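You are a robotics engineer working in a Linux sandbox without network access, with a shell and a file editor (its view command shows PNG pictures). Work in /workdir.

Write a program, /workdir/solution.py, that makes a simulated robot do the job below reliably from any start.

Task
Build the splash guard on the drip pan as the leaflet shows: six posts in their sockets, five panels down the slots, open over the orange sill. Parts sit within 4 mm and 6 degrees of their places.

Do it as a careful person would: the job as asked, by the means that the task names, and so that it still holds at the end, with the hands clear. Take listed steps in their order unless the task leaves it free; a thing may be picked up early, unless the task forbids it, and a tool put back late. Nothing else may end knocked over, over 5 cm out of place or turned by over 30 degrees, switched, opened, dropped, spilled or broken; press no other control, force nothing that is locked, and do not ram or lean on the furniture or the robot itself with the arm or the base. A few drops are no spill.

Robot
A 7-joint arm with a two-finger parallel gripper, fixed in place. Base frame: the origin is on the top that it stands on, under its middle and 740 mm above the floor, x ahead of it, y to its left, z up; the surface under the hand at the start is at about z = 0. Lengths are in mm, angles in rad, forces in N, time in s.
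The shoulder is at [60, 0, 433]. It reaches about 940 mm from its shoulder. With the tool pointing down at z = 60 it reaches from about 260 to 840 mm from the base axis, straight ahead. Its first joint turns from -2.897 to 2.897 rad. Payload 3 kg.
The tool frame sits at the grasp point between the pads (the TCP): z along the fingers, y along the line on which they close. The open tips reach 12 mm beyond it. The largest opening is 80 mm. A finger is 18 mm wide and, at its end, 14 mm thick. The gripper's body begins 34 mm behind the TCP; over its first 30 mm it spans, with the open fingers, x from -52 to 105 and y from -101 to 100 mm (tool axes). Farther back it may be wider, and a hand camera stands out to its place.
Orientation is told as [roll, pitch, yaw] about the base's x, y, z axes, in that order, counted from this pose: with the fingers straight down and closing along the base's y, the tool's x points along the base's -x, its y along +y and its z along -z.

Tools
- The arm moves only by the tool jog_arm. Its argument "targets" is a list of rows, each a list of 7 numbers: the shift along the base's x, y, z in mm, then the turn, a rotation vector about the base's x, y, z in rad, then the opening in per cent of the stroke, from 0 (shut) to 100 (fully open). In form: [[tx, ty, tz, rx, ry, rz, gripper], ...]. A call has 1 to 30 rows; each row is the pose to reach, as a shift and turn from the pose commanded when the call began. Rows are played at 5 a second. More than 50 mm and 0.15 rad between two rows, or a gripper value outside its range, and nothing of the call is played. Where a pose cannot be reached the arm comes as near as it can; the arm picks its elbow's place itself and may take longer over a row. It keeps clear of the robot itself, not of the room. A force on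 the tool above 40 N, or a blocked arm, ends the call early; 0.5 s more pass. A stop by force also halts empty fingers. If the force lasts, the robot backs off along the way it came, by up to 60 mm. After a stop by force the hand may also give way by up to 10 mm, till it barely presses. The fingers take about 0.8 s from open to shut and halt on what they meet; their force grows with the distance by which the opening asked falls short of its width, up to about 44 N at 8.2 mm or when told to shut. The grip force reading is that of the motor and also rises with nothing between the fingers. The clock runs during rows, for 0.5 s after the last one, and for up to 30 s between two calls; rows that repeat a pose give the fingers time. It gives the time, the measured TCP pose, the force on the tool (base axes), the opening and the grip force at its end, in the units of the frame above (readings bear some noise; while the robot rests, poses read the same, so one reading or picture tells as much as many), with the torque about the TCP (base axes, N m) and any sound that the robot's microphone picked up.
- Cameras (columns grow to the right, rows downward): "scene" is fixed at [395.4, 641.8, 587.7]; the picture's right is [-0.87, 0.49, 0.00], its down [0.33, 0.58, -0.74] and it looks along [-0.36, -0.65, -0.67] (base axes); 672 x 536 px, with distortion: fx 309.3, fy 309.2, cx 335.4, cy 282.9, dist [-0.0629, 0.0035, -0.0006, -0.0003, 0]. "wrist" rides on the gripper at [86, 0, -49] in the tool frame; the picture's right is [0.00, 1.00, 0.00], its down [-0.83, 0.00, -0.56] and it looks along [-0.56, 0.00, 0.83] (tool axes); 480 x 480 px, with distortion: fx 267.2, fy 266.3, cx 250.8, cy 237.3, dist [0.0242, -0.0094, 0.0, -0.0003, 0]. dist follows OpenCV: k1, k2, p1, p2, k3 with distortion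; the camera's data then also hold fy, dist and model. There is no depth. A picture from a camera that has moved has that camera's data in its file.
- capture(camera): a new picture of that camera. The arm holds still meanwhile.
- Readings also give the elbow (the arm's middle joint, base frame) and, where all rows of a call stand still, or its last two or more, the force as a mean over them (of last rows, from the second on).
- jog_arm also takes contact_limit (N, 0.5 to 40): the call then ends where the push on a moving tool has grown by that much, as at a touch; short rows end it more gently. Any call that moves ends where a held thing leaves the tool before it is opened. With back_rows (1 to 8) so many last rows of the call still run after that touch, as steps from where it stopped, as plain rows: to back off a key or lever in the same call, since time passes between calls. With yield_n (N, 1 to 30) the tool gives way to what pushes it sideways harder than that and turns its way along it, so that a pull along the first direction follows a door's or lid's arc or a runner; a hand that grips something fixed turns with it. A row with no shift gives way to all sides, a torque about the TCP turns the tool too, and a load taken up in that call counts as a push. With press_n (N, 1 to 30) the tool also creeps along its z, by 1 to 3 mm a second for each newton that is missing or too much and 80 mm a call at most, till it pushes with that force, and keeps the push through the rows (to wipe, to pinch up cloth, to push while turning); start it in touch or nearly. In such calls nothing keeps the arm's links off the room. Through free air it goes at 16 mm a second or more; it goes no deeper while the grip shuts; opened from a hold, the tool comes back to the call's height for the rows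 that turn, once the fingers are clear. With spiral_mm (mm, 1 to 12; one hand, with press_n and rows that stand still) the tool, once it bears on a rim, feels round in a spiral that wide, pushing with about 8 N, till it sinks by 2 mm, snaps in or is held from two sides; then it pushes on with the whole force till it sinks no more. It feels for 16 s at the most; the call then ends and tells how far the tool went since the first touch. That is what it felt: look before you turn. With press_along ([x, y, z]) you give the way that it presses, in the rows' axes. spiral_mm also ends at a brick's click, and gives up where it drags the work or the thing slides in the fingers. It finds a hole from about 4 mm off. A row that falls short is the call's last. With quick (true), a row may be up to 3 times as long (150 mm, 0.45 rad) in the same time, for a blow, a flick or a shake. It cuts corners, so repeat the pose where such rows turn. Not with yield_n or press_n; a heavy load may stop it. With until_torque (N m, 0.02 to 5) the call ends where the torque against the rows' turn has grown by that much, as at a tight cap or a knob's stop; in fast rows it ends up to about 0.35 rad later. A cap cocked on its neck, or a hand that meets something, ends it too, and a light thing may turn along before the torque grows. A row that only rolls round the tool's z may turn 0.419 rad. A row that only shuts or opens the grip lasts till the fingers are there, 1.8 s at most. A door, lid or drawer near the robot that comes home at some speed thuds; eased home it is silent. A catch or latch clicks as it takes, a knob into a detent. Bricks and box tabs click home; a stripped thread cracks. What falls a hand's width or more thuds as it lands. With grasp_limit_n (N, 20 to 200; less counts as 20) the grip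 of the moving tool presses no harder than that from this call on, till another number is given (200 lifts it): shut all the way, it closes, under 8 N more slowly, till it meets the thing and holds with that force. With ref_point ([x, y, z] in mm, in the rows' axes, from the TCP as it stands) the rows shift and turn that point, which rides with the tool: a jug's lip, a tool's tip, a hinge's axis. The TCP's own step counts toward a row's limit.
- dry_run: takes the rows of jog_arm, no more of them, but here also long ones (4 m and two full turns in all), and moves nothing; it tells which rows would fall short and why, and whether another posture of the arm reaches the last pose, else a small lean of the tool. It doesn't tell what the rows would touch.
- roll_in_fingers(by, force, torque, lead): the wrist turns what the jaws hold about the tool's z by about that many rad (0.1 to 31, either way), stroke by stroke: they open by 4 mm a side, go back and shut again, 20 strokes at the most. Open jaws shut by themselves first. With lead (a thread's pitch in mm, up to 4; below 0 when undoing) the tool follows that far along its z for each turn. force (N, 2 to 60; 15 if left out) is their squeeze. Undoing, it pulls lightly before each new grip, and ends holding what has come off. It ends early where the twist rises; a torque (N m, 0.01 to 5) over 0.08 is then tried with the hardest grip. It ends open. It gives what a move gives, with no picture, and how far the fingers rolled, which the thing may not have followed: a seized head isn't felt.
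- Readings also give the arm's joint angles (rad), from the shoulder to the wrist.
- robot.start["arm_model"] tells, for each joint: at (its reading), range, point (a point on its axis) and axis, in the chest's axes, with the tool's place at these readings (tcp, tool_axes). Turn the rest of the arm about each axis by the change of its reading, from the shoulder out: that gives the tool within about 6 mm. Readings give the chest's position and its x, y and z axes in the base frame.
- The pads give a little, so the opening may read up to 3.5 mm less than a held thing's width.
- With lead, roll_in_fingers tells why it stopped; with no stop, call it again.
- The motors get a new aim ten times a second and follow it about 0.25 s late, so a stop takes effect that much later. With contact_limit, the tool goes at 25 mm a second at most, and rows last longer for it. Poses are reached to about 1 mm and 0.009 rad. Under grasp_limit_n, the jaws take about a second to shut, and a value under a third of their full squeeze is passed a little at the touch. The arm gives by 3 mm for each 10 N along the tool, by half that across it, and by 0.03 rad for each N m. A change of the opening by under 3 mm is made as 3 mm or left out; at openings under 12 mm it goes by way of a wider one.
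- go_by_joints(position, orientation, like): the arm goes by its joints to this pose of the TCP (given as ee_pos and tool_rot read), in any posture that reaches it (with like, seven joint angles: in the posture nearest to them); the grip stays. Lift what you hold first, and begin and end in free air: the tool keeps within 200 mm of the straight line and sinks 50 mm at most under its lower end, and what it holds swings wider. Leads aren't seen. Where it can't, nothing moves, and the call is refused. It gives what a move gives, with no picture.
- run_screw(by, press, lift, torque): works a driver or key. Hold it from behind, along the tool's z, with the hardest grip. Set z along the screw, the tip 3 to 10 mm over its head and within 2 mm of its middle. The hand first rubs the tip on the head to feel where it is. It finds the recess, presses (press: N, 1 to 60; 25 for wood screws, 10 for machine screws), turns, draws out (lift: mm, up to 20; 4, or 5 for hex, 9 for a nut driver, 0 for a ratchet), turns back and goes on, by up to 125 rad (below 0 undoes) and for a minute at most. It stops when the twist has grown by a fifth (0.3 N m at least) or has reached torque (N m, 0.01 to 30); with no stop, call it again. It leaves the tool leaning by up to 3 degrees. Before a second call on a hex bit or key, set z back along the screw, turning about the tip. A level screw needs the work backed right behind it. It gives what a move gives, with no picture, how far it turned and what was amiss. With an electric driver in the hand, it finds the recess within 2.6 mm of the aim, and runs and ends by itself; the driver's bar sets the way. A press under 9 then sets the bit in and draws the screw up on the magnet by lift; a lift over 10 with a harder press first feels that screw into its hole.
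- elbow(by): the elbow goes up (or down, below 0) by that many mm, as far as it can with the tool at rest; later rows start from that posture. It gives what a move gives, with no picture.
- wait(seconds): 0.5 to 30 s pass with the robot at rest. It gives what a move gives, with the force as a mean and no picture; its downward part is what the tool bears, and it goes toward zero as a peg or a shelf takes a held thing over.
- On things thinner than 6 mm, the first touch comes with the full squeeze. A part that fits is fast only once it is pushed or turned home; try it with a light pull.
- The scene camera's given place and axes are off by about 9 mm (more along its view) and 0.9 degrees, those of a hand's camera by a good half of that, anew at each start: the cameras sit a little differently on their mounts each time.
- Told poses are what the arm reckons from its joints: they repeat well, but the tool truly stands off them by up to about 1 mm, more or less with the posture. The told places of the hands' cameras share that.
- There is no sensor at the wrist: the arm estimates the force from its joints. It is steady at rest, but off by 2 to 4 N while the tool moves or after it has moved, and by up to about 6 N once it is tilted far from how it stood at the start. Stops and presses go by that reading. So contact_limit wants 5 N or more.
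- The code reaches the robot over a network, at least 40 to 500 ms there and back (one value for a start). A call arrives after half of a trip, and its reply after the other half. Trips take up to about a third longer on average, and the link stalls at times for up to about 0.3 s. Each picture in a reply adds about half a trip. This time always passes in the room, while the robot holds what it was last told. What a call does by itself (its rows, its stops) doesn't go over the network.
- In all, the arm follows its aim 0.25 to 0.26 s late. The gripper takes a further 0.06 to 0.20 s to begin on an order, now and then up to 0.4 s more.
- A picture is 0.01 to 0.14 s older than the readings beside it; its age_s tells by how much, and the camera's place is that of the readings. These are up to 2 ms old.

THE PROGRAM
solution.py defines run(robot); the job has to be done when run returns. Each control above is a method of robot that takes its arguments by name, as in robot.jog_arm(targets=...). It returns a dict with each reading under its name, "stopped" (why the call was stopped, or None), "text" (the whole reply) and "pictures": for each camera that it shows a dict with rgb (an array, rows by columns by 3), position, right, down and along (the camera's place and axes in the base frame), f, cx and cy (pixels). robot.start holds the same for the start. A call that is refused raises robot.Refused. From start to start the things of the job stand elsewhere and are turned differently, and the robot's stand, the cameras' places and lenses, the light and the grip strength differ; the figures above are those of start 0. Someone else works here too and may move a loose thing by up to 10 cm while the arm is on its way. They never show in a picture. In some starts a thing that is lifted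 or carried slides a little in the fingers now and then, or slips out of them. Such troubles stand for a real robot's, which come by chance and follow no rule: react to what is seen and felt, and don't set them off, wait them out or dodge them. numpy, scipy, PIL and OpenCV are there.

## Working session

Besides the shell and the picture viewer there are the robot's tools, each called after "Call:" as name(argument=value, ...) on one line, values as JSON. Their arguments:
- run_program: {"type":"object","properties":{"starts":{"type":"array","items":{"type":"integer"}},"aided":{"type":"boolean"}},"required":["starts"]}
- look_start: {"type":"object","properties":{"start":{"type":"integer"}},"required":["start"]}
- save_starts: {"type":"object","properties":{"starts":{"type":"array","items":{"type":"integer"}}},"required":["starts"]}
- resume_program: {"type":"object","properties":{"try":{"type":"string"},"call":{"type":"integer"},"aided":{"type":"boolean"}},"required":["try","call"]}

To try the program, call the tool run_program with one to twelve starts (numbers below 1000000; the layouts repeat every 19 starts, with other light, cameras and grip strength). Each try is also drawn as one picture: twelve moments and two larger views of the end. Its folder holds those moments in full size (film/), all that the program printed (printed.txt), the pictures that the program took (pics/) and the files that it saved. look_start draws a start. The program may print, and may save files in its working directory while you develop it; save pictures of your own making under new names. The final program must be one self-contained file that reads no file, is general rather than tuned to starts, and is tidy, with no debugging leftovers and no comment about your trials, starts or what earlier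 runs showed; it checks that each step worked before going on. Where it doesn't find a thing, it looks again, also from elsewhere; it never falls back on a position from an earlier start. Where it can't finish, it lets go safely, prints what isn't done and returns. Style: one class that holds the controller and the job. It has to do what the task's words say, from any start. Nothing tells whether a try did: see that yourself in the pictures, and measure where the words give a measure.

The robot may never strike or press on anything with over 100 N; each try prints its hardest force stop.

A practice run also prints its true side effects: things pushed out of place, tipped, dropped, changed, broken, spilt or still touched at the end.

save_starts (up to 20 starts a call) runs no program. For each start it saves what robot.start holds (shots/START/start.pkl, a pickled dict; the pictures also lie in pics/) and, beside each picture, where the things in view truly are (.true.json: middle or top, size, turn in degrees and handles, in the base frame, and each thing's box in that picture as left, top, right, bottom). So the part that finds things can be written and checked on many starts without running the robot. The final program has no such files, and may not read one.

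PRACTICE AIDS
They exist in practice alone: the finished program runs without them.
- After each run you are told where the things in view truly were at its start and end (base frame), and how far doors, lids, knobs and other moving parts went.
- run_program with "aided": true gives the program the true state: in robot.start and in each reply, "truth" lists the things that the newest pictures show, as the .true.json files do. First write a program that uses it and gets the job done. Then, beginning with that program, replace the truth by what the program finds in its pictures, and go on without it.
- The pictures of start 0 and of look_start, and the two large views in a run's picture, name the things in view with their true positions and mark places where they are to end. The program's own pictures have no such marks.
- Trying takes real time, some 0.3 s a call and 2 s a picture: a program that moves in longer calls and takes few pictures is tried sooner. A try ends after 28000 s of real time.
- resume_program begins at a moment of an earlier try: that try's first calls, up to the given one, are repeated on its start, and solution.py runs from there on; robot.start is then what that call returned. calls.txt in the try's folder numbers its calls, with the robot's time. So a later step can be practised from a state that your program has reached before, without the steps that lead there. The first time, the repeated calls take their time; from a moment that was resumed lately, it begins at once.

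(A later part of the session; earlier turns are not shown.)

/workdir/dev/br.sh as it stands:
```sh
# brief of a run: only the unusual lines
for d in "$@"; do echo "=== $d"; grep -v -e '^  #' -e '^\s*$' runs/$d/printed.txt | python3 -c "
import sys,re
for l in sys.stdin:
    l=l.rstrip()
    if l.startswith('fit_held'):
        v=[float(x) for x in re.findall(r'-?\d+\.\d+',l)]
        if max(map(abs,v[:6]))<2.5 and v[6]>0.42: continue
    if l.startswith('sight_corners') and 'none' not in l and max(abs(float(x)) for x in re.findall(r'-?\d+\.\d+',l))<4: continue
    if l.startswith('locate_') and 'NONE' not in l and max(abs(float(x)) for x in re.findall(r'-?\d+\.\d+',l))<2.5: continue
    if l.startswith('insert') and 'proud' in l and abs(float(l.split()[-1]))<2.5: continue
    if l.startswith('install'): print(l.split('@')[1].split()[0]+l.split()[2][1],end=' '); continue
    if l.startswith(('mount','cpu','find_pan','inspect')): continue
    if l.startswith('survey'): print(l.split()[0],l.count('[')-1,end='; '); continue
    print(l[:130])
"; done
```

```bash
cd /workdir; cat dev/inject.py dev/xbase.py dev/footer.py dev/off.py dev/ld.py dev/ed.py; for s in 38 49 55; do sh dev/br.sh 039_start$s | head -40; done
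```

```text
class _Done(BaseException): pass
def _inject():
    G=GuardBuilder; glide,install=G.glide,G.install; n=[0]
    def g(s,*t,**o):
        import sys
        if s.held and len(t)==2 and sys._getframe(1).f_code.co_name=='fetch':
            for d in DROPS:
                if d[0]==s.held.kind.name and d[1]==len(s.held.kind.placed):
                    DROPS.remove(d); f=min(1,d[2]/100); top=pose(t[0][:3,3]*(1-f)+t[1][:3,3]*f,t[1][:3,:3])
                    end=shifted(top,s.board[:3,:3]@(d[3],d[4],0))
                    s.jog(t[0],top); rows=s.as_rows(s.rows_to([end],15)+[end]*4)
                    for r in rows[-6:]: r[6]=min(100,(s.held.kind.thickness+6)/.8)
                    s.note(s.robot.jog_arm(targets=rows)); s.aim=s.tool; s.jog(shifted(s.aim,UP*max(0,215-s.aim[2,3]))); s.set_opening(0); raise Setback('DEV DROP')
        return glide(s,*t,**o)
    def i(s,number):
        r=install(s,number); n[0]+=1
        if n[0]>=STOP: raise _Done
        return r
    G.glide,G.install=g,i
def run(robot):
    _inject()
    try:
        if not RESUME: return GuardBuilder(robot).build()
        b=restore(robot,*RESUME); b.opening=0 if b.width<2 else b.opening
        if 'experiment' in globals(): return experiment(b)
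        b.regain_footing(); b.build()
    except _Done: print('STOPPED')

np.set_printoptions(suppress=True, precision=2, linewidth=200)
def restore(robot,board,pan,mount,posts,panels):
    st=robot.start
    if 'ee_pos' not in st:
        st=dict(robot.wait(seconds=0.5)); st['pictures']=robot.start['pictures']; st['arm_model']=robot.start.get('arm_model'); robot.start=st
    b=GuardBuilder(robot)
    b.board=upright((*board[:2],0),np.radians(board[2])); b.board_doubt=0; b.pan=upright((*pan[:2],32),np.radians(pan[2]+300))
    b.posts.placed.update(posts); b.panels.placed.update(panels); b.mount_error=np.array(mount,float); b.calibrated=True
    return b
def say(b,tag,name='panel',pic=False):
    r=b.robot.capture(camera='wrist'); T=[x for x in r.get('truth',[]) if name in x['name']]
    x=min(T,key=lambda x:np.linalg.norm(np.array(x['centre'])-b.tool[:3,3])) if T else {}
    print(tag,b.tool[:3,3].round(1),'w',b.width,'F',b.force,(b.stopped or '')[:40],'|',x.get('centre'),x.get('yaw'),x.get('tilt'),x.get('foot_top_z'))
def about(frame,point,vector):
    R=turn(vector); return pose(point+R@(frame[:3,3]-point),R@frame[:3,:3])


import pickle as _pk, time as _tm, traceback as _tb
class _Spy:
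    def __init__(s, robot):
        s._r = robot; s.start = robot.start; s.Refused = robot.Refused; s._log = [('start', {}, dict(robot.start))]; s._n = 0; s._notes = []
    def __getattr__(s, name):
        def f(**kw):
            try: r = getattr(s._r, name)(**kw)
            except s.Refused as e:
                print(f'  #REFUSED {name} {np.round(kw.get("like",[]),2)} {e}'); raise
            s._n += 1; s._log.append((name, kw, dict(r)))
            if 'ee_pos' in r:
                x = ''
                if name == 'go_by_joints': x = f" dq={np.abs(np.array(kw['like'])-r['joint angles']).max():.2f}"
                odd = [l for l in r['text'].split('\n') if any(w in l for w in ('leant', 'sound', 'heard', 'short', 'slid', 'left'))]
                print(f"  #{s._n} {name[:3]} t={r['time']} p={r['ee_pos']} F={r['wrist_force']} w={r['gripper_width']} q={np.round(r['joint angles'],2).tolist()}{x} {(r['stopped'] or '')[:60]}")
                if odd: print('ODD', s._n, odd)
            else:
                print(f"  #{s._n} {name} {r['text'] if name!='capture' else kw}")
                if r.get('would fall short'): print('DRY', s._n, r['text'][:150])
            return r
        return f
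def _trace(spy):
    G = GuardBuilder
    def wrap(owner, name, say):
        get, put = (globals().get, globals().__setitem__) if owner is None else (lambda n: getattr(owner, n, None), lambda n, v: setattr(owner, n, v))
        old = get(name)
        if old is None: return
        def new(*a, **k):
            before = {x: getattr(a[0], x) for x in ('pan', 'board')} if owner else None
            r = old(*a, **k)
            try:
                t = say(r, before, *a, **k)
                if t: print(f'{name}@{spy._n}', t)
            except Exception: print(_tb.format_exc())
            return r
        put(name, new)
    r1 = lambda x: np.round(np.asarray(x, float), 1).tolist()
    def rel(a, b):
        d = inverse(a) @ b; return f'{r1(d[:3,3])} {r1(np.degrees(turn_vector(d[:3,:3])))}'
    def held(r, _, view, kind, h):
        spy._notes.append(('held', spy._n, h, r[0])); low = np.array([0, 0, -90.])
        return f'top {r1(r[0][:3,3]-h[:3,3])} low {r1(apply(r[0],low)-apply(h,low))} share {r[1]:.2f} tilt {np.degrees(np.arctan2(h[0,2],-h[2,2])):.0f} x {h[0,3]:.0f}'
    def loc(r, _, view, frame, half):
        if __import__('sys')._getframe(2).f_code.co_name in ('fetch', 'install'): return 'NONE' if r is None else rel(frame, r)
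    wrap(None, 'fit_held', held)
    wrap(None, 'locate_post', loc); wrap(None, 'locate_panel', loc)
    wrap(G, 'calibrate', lambda r, b, s: print('mount', s.mount_error.round(4).tolist(), s.pan[:3,3].round(2), np.degrees(yaw_of(s.pan))))
    wrap(G, 'sight_corners', lambda r, b, s, *a: ' '.join(f'{k}:{r1((p-apply(s.pan,SOCKET_PLACES[k]))[:2])}' for k, p in r.items()) or 'none')
    wrap(G, 'find_pan', lambda r, b, s, *a: rel(b['pan'], s.pan))
    for n in ('survey_holder', 'survey_rack'): wrap(G, n, lambda r, b, s, *a: str([r1((inverse(s.board) @ f)[:2,3]) for f in r]))
    wrap(G, 'lower', lambda r, b, s, *a: f'press {r-OVERSHOOT:.1f}' if a[1:]==(14,) else ''); wrap(G, 'insert', lambda r, b, s, *a: 'OUT' if r is None else f'proud {r:.1f}'); wrap(G, 'put_back', lambda *a: 'done'); wrap(G, 'inspect', lambda r, b, s: f'{s.posts.placed} {s.panels.placed}')
    def done(r, b, s, number):
        return f'== {"panel" if s.panels.placed else "post"} {number}'
    def truth(name):
        T = [x for _, _, r in spy._log[-12:] for x in r.get('truth') or [] if name in x['name'] and 3 < x['tilt'] < 177]
        return T and (T[-1]['centre'], T[-1]['tilt'], T[-1]['yaw'])
    wrap(None, 'search_fallen', lambda r, b, views, kind, *a: f"n={len(views)} {r[0] is not None and (r1(r[0][:3,3]), r1(np.degrees(Rotation.from_matrix(r[0][:3,:3]).as_euler('xyz'))))} mark {r[1]:.2f} truth {truth(kind.name)}")
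    for n in ('pinch', 'stand_up', 'drag', 'set_down'): wrap(G, n, lambda r, b, s, *a: f'w={s.width}')
    wrap(G, 'install', done)
_run = run
def run(robot):
    np.set_printoptions(suppress=True, precision=3, linewidth=200)
    spy = _Spy(robot); _trace(spy); t = _tm.process_time()
    try: _run(spy)
    except Exception: print(_tb.format_exc())
    finally: _pk.dump(spy._log, open('log.pkl', 'wb')); _pk.dump(spy._notes, open('notes.pkl', 'wb'))
    print('cpu', round(_tm.process_time() - t)); print(' ' * 3000)
"""offline planner harness"""
import pickle,sys,glob,json,os
os.environ['OMP_NUM_THREADS']='1'; os.environ['OPENBLAS_NUM_THREADS']='1'
exec(''.join(open(f).read() for f in sorted(glob.glob('/workdir/src/[1234]*.py'))))
np.set_printoptions(suppress=True,precision=2,linewidth=200)
def truth(s):
    T={}
    cur=None
    for l in open('/workdir/truth.txt'):
        if l.startswith('=='): cur=int(l.split()[1]); continue
        if cur!=s: continue
        name=l[:l.index('[')].strip(); p=eval(l[l.index('['):l.index(']')+1]); yaw=float(l.split(']')[-1].split()[0])
        T.setdefault(name,[]).append((np.array(p),np.radians(yaw)))
    return T
def builder(s):
    st=pickle.load(open(f'/workdir/shots/{s}/start.pkl','rb'))
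    b=GuardBuilder(Record(start=st)); T=truth(s)
    p,y=T.get('rd kit board',[(np.array([433,-315,0.]),np.pi) if s==4 else (np.array([529,83,0.]),np.radians(-135))])[0]; b.board=upright(p*(1,1,0),y)
    b.board_doubt=0.
    p,yp=T['nal drip pan'][0]; b.pan=upright(np.r_[p[:2],34],yp+np.radians(300))
    posts=[b.board@upright((x,yy,111),np.radians(25*(3*j+i))) for j,yy in enumerate((-50,40)) for i,x in enumerate((-370,-305,-240))]
    panels=[b.board@pose((300,yy,88)) for yy in range(-100,93,48)]
    return b,posts,panels
import pickle,sys,glob
sys.path.insert(0,'/workdir/dev')
from mont import mont
exec(''.join(open(f).read() for f in sorted(glob.glob('/workdir/src/[12]*.py'))))
np.set_printoptions(suppress=True,precision=2,linewidth=200)
def tool_of(r): return pose(r["ee_pos"], Rotation.from_euler("xyz", r["tool_rot"]).as_matrix() @ DOWNWARD)
def rundir(run,start=None): return glob.glob(f'/workdir/runs/{int(run):03d}_start{"*" if start is None else start}')[0]
def load(run,start=None): return pickle.load(open(rundir(run,start)+'/log.pkl','rb'))
def mount_of(run,start=None):
    l=[l for l in open(rundir(run,start)+'/printed.txt') if l.startswith('mount')][0]
    return np.array(eval(l[l.index('['):l.index(']')+1]))
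def shots(L):
    out={}; last=L[0][2]
    for n,(name,kw,r) in enumerate(L):
        if 'ee_pos' in r: last=r
        if name=='capture': out[n]=(r['pictures'][kw['camera']],tool_of(last),last['gripper_width'],r.get('truth'))
    return out
def bgr(pic,g=1.3): return np.clip(pic['rgb'][:,:,::-1].astype(float)*g,0,255).astype(np.uint8).copy()

def mnt(L): return inverse(tool_of(L[0][2]))@camera_frame(L[0][2]['pictures']['wrist'])
def calib(run,start):
    """mount error and pan by the present fit_mount, on the run's first four wrist views after the start"""
    L=load(run,start); S=shots(L); l=[l for l in open(rundir(run,start)+'/printed.txt') if l.startswith('mount')][0]
    w=l[l.index(']')+1:].replace('[','').replace(']','').split(); pan=upright([float(x) for x in w[:3]],np.radians(float(w[3])))
    n0=[n for n in S if n+6 in S and n+2 in S and n+4 in S and abs(L[n-1][2]['joint angles'][0]-L[n+5][2]['joint angles'][0])<0.3][0]
    return fit_mount([make_view(S[n][0],mnt(L)) for n in range(n0,n0+7,2)],pan)
def edit(p,*pairs):
    s=open(p).read()
    for a,b in pairs:
        if isinstance(a,tuple):
            i=s.index(a[0]); j=s.index(a[1],i) if a[1] else len(s); s=s[:i]+b+s[j:]
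        else:
            assert a in s,(p,a); s=s.replace(a,b)
    open(p,'w').write(s)
=== 039_start38
survey_holder@13 6; 31o ODD 40 ['heard: thud']
Setback: DEV DROP.
survey_holder@48 5; 66o 84o 103o 123o 143o survey_rack@146 5; 166a fit_held@179 top [3.6, -0.0, 0.4] low [1.2, 1.1, 0.3] share 0.56 tilt 0 x -0
186a ODD 195 ['heard: thud']
Setback: DEV DROP.
survey_rack@202 2; 222a fit_held@231 top [2.7, 0.5, 2.0] low [-2.4, 1.3, 1.9] share 0.48 tilt -0 x 0
241a survey_rack@246 0; search_fallen@252 n=3 ([221.5, -367.3, 25.9], [-2.6, -8.6, -154.7]) mark 1.00 truth ([222.0, -368.0, 23.0], 94, -154.0)
search_fallen@258 n=3 ([222.8, -367.1, 24.6], [3.7, 9.5, 25.5]) mark 1.00 truth ([222.0, -368.0, 23.0], 94, -154.0)
Setback: the panel is not in the fingers.
survey_rack@285 0; search_fallen@291 n=3 ([226.2, -394.4, 25.4], [7.1, 7.5, 40.0]) mark 1.00 truth ([225.0, -395.0, 22.0], 97, -140.0)
search_fallen@299 n=3 ([226.2, -394.7, 23.3], [5.8, 7.8, 40.2]) mark 1.00 truth ([225.0, -395.0, 22.0], 97, -140.0)
Setback: the panel is not in the fingers.
survey_rack@325 0; search_fallen@331 n=3 ([258.7, -428.1, 12.7], [0.2, -0.0, 30.0]) mark 1.00 truth ([258.0, -430.0, 10.0], 90, -149.0)
search_fallen@339 n=3 ([258.2, -429.6, 10.1], [0.7, 1.0, -150.5]) mark 1.00 truth ([258.0, -430.0, 10.0], 90, -149.0)
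Setback: the fallen panel cannot be taken.
survey_rack@347 0; search_fallen@353 n=3 ([259.3, -428.9, 12.5], [-2.4, 0.3, -149.7]) mark 0.99 truth ([258.0, -430.0, 10.0], 90, -149.0)
search_fallen@359 n=3 ([258.5, -429.9, 11.3], [2.0, -0.1, 30.5]) mark 1.00 truth ([258.0, -430.0, 10.0], 90, -149.0)
Setback: the fallen panel cannot be taken.
survey_rack@368 0; search_fallen@374 n=3 ([258.7, -429.2, 12.8], [-3.6, 1.2, -149.6]) mark 0.99 truth ([258.0, -430.0, 10.0], 90, -149.0)
search_fallen@380 n=3 ([258.4, -428.6, 11.6], [0.9, 0.6, -150.1]) mark 1.00 truth ([258.0, -430.0, 10.0], 90, -149.0)
Setback: the fallen panel cannot be taken.
survey_rack@388 0; search_fallen@394 n=3 ([258.7, -428.5, 12.9], [-0.8, -1.6, 30.3]) mark 0.99 truth ([258.0, -430.0, 10.0], 90, -149.0)
search_fallen@400 n=3 ([258.6, -429.2, 11.8], [-1.9, -0.3, -149.6]) mark 1.00 truth ([258.0, -430.0, 10.0], 90, -149.0)
Setback: no posture of the arm gets there.
survey_rack@409 0; search_fallen@415 n=3 ([258.9, -428.4, 10.4], [0.3, -0.6, -150.0]) mark 1.00 truth ([258.0, -430.0, 10.0], 90, -149.0)
search_fallen@421 n=3 ([258.4, -429.6, 10.7], [-0.3, 0.4, -149.5]) mark 1.00 truth ([258.0, -430.0, 10.0], 90, -149.0)
Setback: the fallen panel cannot be taken.
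survey_rack@429 0; search_fallen@435 n=3 ([258.3, -428.5, 11.1], [-1.2, -0.0, -149.7]) mark 0.99 truth ([258.0, -430.0, 10.0], 90, -149.0)
search_fallen@441 n=3 ([258.1, -429.5, 10.9], [-0.7, -0.8, 30.1]) mark 1.00 truth ([258.0, -430.0, 10.0], 90, -149.0)
Setback: the fallen panel cannot be taken.
Not done: not in place: panel 3.
=== 039_start49
survey_holder@13 6; 32o ODD 41 ['heard: thud']
Setback: DEV DROP.
survey_holder@50 4; 69o 88o 107o 127o survey_holder@133 0; search_fallen@139 n=3 ([772.5, 244.2, 39.3], [0.0, 1.1, 19.3]) mark 0.89 truth ([771.0, 240.0, 38.0], 90, -71.0)
search_fallen@145 n=3 ([767.5, 242.6, 34.2], [0.0, 10.5, -161.6]) mark 0.72 truth ([771.0, 240.0, 38.0], 90, -71.0)
Setback: no posture of the arm gets there.
survey_holder@156 0; search_fallen@162 n=3 ([772.5, 242.1, 33.3], [0.0, 0.9, 17.7]) mark 0.92 truth ([771.0, 240.0, 38.0], 90, -71.0)
search_fallen@168 n=3 ([772.8, 242.7, 35.2], [0.0, 1.1, 19.1]) mark 0.83 truth ([771.0, 240.0, 38.0], 90, -71.0)
set_down@180 w=39.6
stand_up@180 w=39.6
survey_holder@186 0; search_fallen@192 n=3 ([659.3, 384.6, 17.2], [0.0, 1.5, 43.9]) mark 0.93 truth ([659.0, 382.0, 20.0], 90, -46.0)
search_fallen@198 n=3 ([659.3, 386.4, 21.8], [0.0, 0.1, 44.7]) mark 0.90 truth ([659.0, 382.0, 20.0], 90, -46.0)
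set_down@213 w=39.6
stand_up@213 w=39.6
survey_holder@220 0; search_fallen@226 n=3 ([630.4, 138.2, 52.3], [0.0, 29.6, 97.7]) mark 0.47 truth ([660.0, 609.0, 12.0], 90, 93.0)
search_fallen@232 n=3 ([693.8, 66.7, 71.3], [0.0, -35.8, -161.0]) mark 0.38 truth ([660.0, 609.0, 12.0], 90, 93.0)
search_fallen@238 n=3 ([621.8, 137.0, 39.8], [0.0, -9.6, 85.2]) mark 0.38 truth ([660.0, 609.0, 12.0], 90, 93.0)
search_fallen@244 n=3 ([589.5, -13.3, 37.5], [0.0, 5.4, -129.8]) mark 0.44 truth ([660.0, 609.0, 12.0], 90, 93.0)
search_fallen@250 n=3 ([591.5, -19.3, 98.4], [0.0, -20.2, -135.1]) mark 0.38 truth ([660.0, 609.0, 12.0], 90, 93.0)
search_fallen@256 n=3 ([449.8, 173.9, 12.0], [0.0, 2.2, 52.6]) mark 0.36 truth ([660.0, 609.0, 12.0], 90, 93.0)
search_fallen@273 n=3 ([658.3, 19.6, 55.4], [0.0, -62.0, 83.0]) mark 0.50 truth ([660.0, 609.0, 12.0], 90, 93.0)
search_fallen@279 n=3 ([600.9, -25.5, 33.4], [0.0, -23.6, -162.7]) mark 0.36 truth ([660.0, 609.0, 12.0], 90, 93.0)
search_fallen@285 n=3 ([605.3, -29.4, 39.9], [0.0, -6.8, -159.7]) mark 0.39 truth ([660.0, 609.0, 12.0], 90, 93.0)
search_fallen@293 n=3 ([379.5, -217.5, 27.2], [0.0, 3.9, -135.0]) mark 0.48 truth ([660.0, 609.0, 12.0], 90, 93.0)
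search_fallen@299 n=3 ([381.4, -211.7, 12.5], [0.0, 1.5, -133.9]) mark 0.35 truth ([660.0, 609.0, 12.0], 90, 93.0)
Setback: a post is not to be found.
survey_holder@311 0; search_fallen@317 n=3 ([663.3, 591.2, 31.8], [-0.0, 18.7, 26.8]) mark 0.67 truth ([660.0, 609.0, 12.0], 90, 93.0)
search_fallen@317 n=3 ([661.1, 607.3, 17.8], [0.0, 7.0, 8.7]) mark 0.76 truth ([660.0, 609.0, 12.0], 90, 93.0)
Setback: no posture of the arm gets there.
survey_holder@327 0; search_fallen@333 n=3 ([846.2, 473.5, 67.6], [0.0, 26.2, 9.6]) mark 0.38 truth ([660.0, 609.0, 12.0], 90, 93.0)
search_fallen@339 n=3 ([474.5, 190.8, 81.1], [-0.0, -55.0, 43.2]) mark 0.49 truth ([660.0, 609.0, 12.0], 90, 93.0)
search_fallen@345 n=3 ([424.7, 150.8, 22.9], [-0.0, -8.2, -129.9]) mark 0.48 truth ([660.0, 609.0, 12.0], 90, 93.0)
search_fallen@351 n=3 ([464.1, 180.2, 40.9], [-0.0, -24.3, 30.2]) mark 0.43 truth ([660.0, 609.0, 12.0], 90, 93.0)
search_fallen@357 n=3 ([671.7, 552.7, 58.7], [-0.0, 28.5, 52.6]) mark 0.56 truth ([660.0, 609.0, 12.0], 90, 93.0)
search_fallen@359 n=3 ([661.7, 609.5, 15.9], [0.0, 0.6, 3.2]) mark 0.91 truth ([660.0, 609.0, 12.0], 90, 93.0)
Setback: no posture of the arm gets there.
survey_holder@371 0; search_fallen@377 n=3 ([621.9, 136.3, 37.7], [0.0, -9.9, 85.3]) mark 0.36 truth ([660.0, 609.0, 12.0], 90, 93.0)
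search_fallen@383 n=3 ([477.4, 197.6, 53.7], [0.0, -60.6, 42.7]) mark 0.51 truth ([660.0, 609.0, 12.0], 90, 93.0)
search_fallen@389 n=3 ([466.5, 176.3, 51.9], [0.0, -14.6, 37.0]) mark 0.46 truth ([660.0, 609.0, 12.0], 90, 93.0)
search_fallen@395 n=3 ([467.8, 182.0, 35.1], [0.0, -22.6, 35.4]) mark 0.42 truth ([660.0, 609.0, 12.0], 90, 93.0)
=== 039_start55
survey_holder@13 6; 31o Setback: DEV DROP.
survey_holder@48 4; 66o locate_post@70 NONE
Setback: the post does not stand as it seemed to.
survey_holder@75 3; 94o 113o locate_post@117 NONE
Setback: the post does not stand as it seemed to.
survey_holder@122 1; search_fallen@128 n=3 ([738.6, 288.5, 32.6], [0.0, -0.5, 80.6]) mark 0.76 truth ([733.0, 283.0, 38.0], 90, -9.0)
search_fallen@134 n=3 ([734.9, 285.9, 39.7], [0.0, 0.5, 82.0]) mark 0.70 truth ([733.0, 283.0, 38.0], 90, -9.0)
set_down@150 w=39.8
stand_up@150 w=39.8
survey_holder@152 2; 170o search_fallen@176 n=3 ([778.7, 269.3, 59.1], [0.0, -74.5, 174.6]) mark 0.56 truth []
search_fallen@182 n=3 ([772.2, 271.6, 60.4], [0.0, 83.6, 13.0]) mark 0.57 truth []
search_fallen@188 n=3 ([772.6, 270.4, 84.8], [0.0, -88.7, -93.4]) mark 0.50 truth []
search_fallen@194 n=3 ([771.3, 270.5, 69.7], [0.0, 81.1, -25.3]) mark 0.64 truth []
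search_fallen@200 n=3 ([773.0, 269.8, 62.2], [-0.0, 83.9, -8.9]) mark 0.63 truth []
Setback: no posture of the arm gets there.
survey_holder@207 1; search_fallen@213 n=3 ([773.4, 270.4, 55.9], [-0.0, 84.0, 14.3]) mark 0.60 truth []
search_fallen@219 n=3 ([773.6, 269.5, 60.0], [-0.0, 84.3, -12.0]) mark 0.57 truth []
search_fallen@225 n=3 ([773.2, 270.7, 58.1], [-0.0, 82.8, 29.7]) mark 0.63 truth []
Setback: no posture of the arm gets there.
survey_holder@231 1; search_fallen@237 n=3 ([773.9, 270.9, 57.6], [0.0, 82.7, 16.4]) mark 0.66 truth []
search_fallen@243 n=3 ([772.9, 270.2, 61.9], [-0.0, 84.2, -44.6]) mark 0.59 truth []
search_fallen@249 n=3 ([773.0, 269.9, 62.2], [0.0, 84.3, -13.9]) mark 0.63 truth []
Setback: no posture of the arm gets there.
survey_holder@256 1; search_fallen@262 n=3 ([772.4, 272.0, 65.0], [-0.0, 87.7, -90.6]) mark 0.52 truth []
search_fallen@268 n=3 ([773.6, 270.9, 56.9], [0.0, 83.7, 26.0]) mark 0.63 truth []
Setback: no posture of the arm gets there.
survey_holder@275 1; search_fallen@281 n=3 ([775.9, 272.0, 51.7], [0.0, 83.5, -29.3]) mark 0.59 truth []
search_fallen@287 n=3 ([774.0, 269.5, 61.0], [-0.0, 83.9, -28.3]) mark 0.63 truth []
Setback: no posture of the arm gets there.
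survey_holder@294 1; search_fallen@300 n=3 ([777.0, 271.1, 56.2], [-0.0, 88.7, -103.3]) mark 0.46 truth []
search_fallen@306 n=3 ([772.0, 271.3, 66.8], [0.0, 84.7, -28.9]) mark 0.59 truth []
search_fallen@312 n=3 ([773.1, 271.1, 58.5], [0.0, 83.0, 13.3]) mark 0.63 truth []
Setback: no posture of the arm gets there.
survey_holder@318 1; search_fallen@324 n=3 ([773.2, 270.7, 62.3], [-0.0, 84.2, 6.7]) mark 0.55 truth []
search_fallen@330 n=3 ([774.0, 270.3, 60.3], [-0.0, 84.1, 2.2]) mark 0.58 truth []
search_fallen@336 n=3 ([772.2, 270.2, 60.9], [-0.0, 82.9, -0.9]) mark 0.57 truth []
search_fallen@342 n=3 ([775.8, 270.3, 57.9], [-0.0, 83.7, -53.6]) mark 0.59 truth []
search_fallen@348 n=3 ([772.4, 270.1, 61.6], [0.0, 84.8, -6.0]) mark 0.62 truth []
Setback: no posture of the arm gets there.
```

```bash
cd /workdir; grep -n '' runs/039_start38/printed.txt | awk '/#25[89] /,/#279 /' | cut -c1-170 | sed 's/q=\[[^]]*\]//'; echo; grep -n '' runs/039_start38/printed.txt | awk '/#299 /,/#316 /' | cut -c1-170| sed 's/q=\[[^]]*\]//'; echo;  grep -n '' runs/039_start49/printed.txt | awk '/#198 /,/#214 /' | cut -c1-170| sed 's/q=\[[^]]*\]//'
```

```text
336:  #258 capture {'camera': 'wrist'}
337:search_fallen@258 n=3 ([222.8, -367.1, 24.6], [3.7, 9.5, 25.5]) mark 1.00 truth ([222.0, -368.0, 23.0], 94, -154.0)
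338:  #259 go_ t=411.8 p=[446.5, -109.3, 252.8] F=[1.4, -1.4, -0.2] w=22.1  dq=0.10 
339:  #260 capture {'camera': 'wrist'}
340:sight_corners@260 1:[0.2, 0.2] 2:[-0.0, 0.4] 3:[0.2, 0.1]
341:  #261 go_ t=414.4 p=[410.5, -160.6, 227.9] F=[1.8, -0.9, 1.8] w=22.1  dq=0.15 
342:  #262 go_ t=416.6 p=[374.6, -189.2, 201.9] F=[0.9, -0.1, 0.2] w=22.1  dq=0.10 
343:  #263 go_ t=418.5 p=[352.9, -208.9, 197.1] F=[1.4, 0.7, -1.2] w=22.1  dq=0.07 
344:  #264 go_ t=420.6 p=[341.3, -243.9, 225.0] F=[0.3, -0.9, -1.6] w=22.1  dq=0.09 
345:  #265 go_ t=422.2 p=[291.4, -259.3, 227.1] F=[1.3, 0.4, 0.3] w=22.1  dq=0.03 
346:  #266 go_ t=424.1 p=[348.5, -175.2, 375.2] F=[-0.1, 0.7, -1.3] w=22.1  dq=0.02 
347:  #267 go_ t=426.2 p=[222.2, -359.7, 165.8] F=[0.1, 1.1, 1.5] w=22.1  dq=0.08 
348:  #268 dry_run every row is in reach
349:  #269 jog t=428.2 p=[222.9, -359.0, 56.8] F=[-0.3, 0.1, -1.1] w=80.0  
350:  #270 jog t=430.9 p=[222.5, -360.1, 38.2] F=[-0.6, 0.2, 0.6] w=80.0  
351:  #271 jog t=433.9 p=[227.8, -375.0, 32.1] F=[-0.9, 0.1, 0.3] w=80.0  
352:  #272 jog t=436.2 p=[230.2, -381.3, 30.1] F=[-0.7, 1.2, -0.4] w=80.0  
353:  #273 jog t=437.2 p=[230.1, -381.4, 28.4] F=[-0.3, 1.1, -0.3] w=80.0  
354:  #274 jog t=443.1 p=[233.4, -382.5, 39.1] F=[0.4, 1.7, 23.9] w=30.8  
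355:Setback: the panel is not in the fingers.
356:  #275 jog t=444.9 p=[230.4, -380.7, 215.5] F=[0.1, -1.7, -0.9] w=30.8  
357:  #276 go_ t=446.7 p=[249.9, -318.7, 241.6] F=[0.0, -1.1, -1.2] w=30.8  dq=0.01 
358:  #277 go_ t=448.2 p=[369.6, -186.9, 394.4] F=[-0.6, 0.2, 0.9] w=30.8  dq=0.01 
359:  #278 go_ t=450.8 p=[332.7, -289.6, 251.1] F=[2.4, -0.1, -0.4] w=30.8  dq=0.07 
360:  #279 go_ t=452.4 p=[404.2, -216.1, 229.8] F=[-0.1, 0.0, 0.9] w=30.8  dq=0.02 

384:  #299 capture {'camera': 'wrist'}
385:search_fallen@299 n=3 ([226.2, -394.7, 23.3], [5.8, 7.8, 40.2]) mark 1.00 truth ([225.0, -395.0, 22.0], 97, -140.0)
386:  #300 go_ t=502.9 p=[437.0, -101.1, 253.1] F=[-1.7, 0.6, -0.3] w=30.8  dq=0.02 
387:  #301 capture {'camera': 'wrist'}
388:sight_corners@301 2:[-0.9, -0.6] 3:[-0.5, -1.1]
389:  #302 go_ t=506.6 p=[371.9, -214.5, 216.5] F=[0.4, -2.5, -0.6] w=30.8  dq=0.20 
390:  #303 go_ t=508.4 p=[340.0, -250.6, 206.9] F=[2.1, -0.1, -1.3] w=30.8  dq=0.08 
391:  #304 go_ t=510.6 p=[312.9, -289.6, 216.8] F=[1.6, 2.3, 1.3] w=30.8  dq=0.10 
392:  #305 go_ t=512.9 p=[318.1, -192.1, 303.8] F=[-0.4, 0.4, 0.6] w=30.8  dq=0.04 
393:  #306 go_ t=514.2 p=[286.9, -203.6, 359.0] F=[0.8, 0.6, 0.0] w=30.8  dq=0.02 
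394:  #307 go_ t=516.3 p=[224.5, -388.3, 165.5] F=[0.8, -0.6, -0.1] w=30.8  dq=0.09 
395:  #308 dry_run every row is in reach
396:  #309 jog t=518.3 p=[224.3, -388.3, 55.2] F=[0.1, 0.8, -0.3] w=79.6  
397:  #310 jog t=521.0 p=[223.7, -387.7, 40.9] F=[1.4, -1.1, 1.2] w=79.6  stopped in row 10: the force on the tool changed b
398:  #311 jog t=524.0 p=[234.1, -402.4, 34.8] F=[0.1, 0.2, 1.1] w=79.6  
399:  #312 jog t=526.1 p=[237.6, -407.6, 33.0] F=[0.0, 0.5, 1.3] w=79.6  
400:  #313 jog t=527.3 p=[237.7, -407.4, 31.1] F=[0.7, 0.1, 1.6] w=79.6  
401:  #314 jog t=529.4 p=[237.8, -407.5, 30.6] F=[0.7, -0.1, 0.3] w=0.0  
402:Setback: the panel is not in the fingers.
403:  #315 jog t=531.2 p=[237.1, -407.7, 215.2] F=[0.6, 0.4, -0.7] w=0.0  
404:  #316 go_ t=533.1 p=[241.8, -296.1, 245.5] F=[2.7, -0.4, -1.3] w=0.0  dq=0.05 

250:  #198 capture {'camera': 'wrist'}
251:search_fallen@198 n=3 ([659.3, 386.4, 21.8], [0.0, 0.1, 44.7]) mark 0.90 truth ([659.0, 382.0, 20.0], 90, -46.0)
252:  #199 go_ t=334.9 p=[673.5, 399.8, 139.9] F=[1.4, 2.5, 0.5] w=39.6  dq=0.06 
253:  #200 dry_run every row is in reach
254:  #201 jog t=336.6 p=[673.6, 400.5, 53.4] F=[0.2, 1.8, -0.4] w=35.6  
255:  #202 jog t=338.7 p=[673.4, 400.4, 23.9] F=[2.0, 2.4, -1.1] w=35.6  
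256:  #203 jog t=340.1 p=[673.4, 400.4, 23.9] F=[1.8, 2.3, -0.8] w=22.6  
257:  #204 jog t=341.9 p=[673.4, 400.1, 139.8] F=[1.5, 2.2, -1.2] w=22.6  
258:  #205 go_ t=344.5 p=[727.1, 394.5, 276.3] F=[0.9, 2.7, -1.6] w=22.6  dq=0.02 
259:  #206 go_ t=346.8 p=[674.0, 318.5, 219.5] F=[1.3, 3.4, -3.4] w=22.6  dq=0.01 
260:  #207 go_ t=349.1 p=[616.7, 347.0, 206.7] F=[-0.1, 3.8, -2.7] w=22.6  dq=0.01 
261:  #208 dry_run every row is in reach
262:  #209 jog t=350.7 p=[616.5, 347.0, 108.7] F=[-0.7, 3.0, -2.4] w=22.6  
263:  #210 jog t=353.2 p=[617.2, 347.1, 82.3] F=[-0.7, 2.8, -2.7] w=22.6  stopped in row 9: the force on the tool changed by
264:  #211 jog t=354.3 p=[617.8, 347.8, 82.3] F=[-1.0, 2.4, -2.7] w=22.6  stopped in row 3: the force on the tool changed by
265:  #212 jog t=355.6 p=[616.8, 347.5, 82.2] F=[0.0, 2.7, -3.5] w=39.6  
266:  #213 jog t=357.4 p=[616.7, 347.4, 209.7] F=[-0.7, 4.3, -3.8] w=39.6  
267:set_down@213 w=39.6
268:stand_up@213 w=39.6
269:  #214 go_ t=360.0 p=[666.9, 231.1, 218.0] F=[0.7, 4.0, -3.0] w=39.6  dq=0.01 
```

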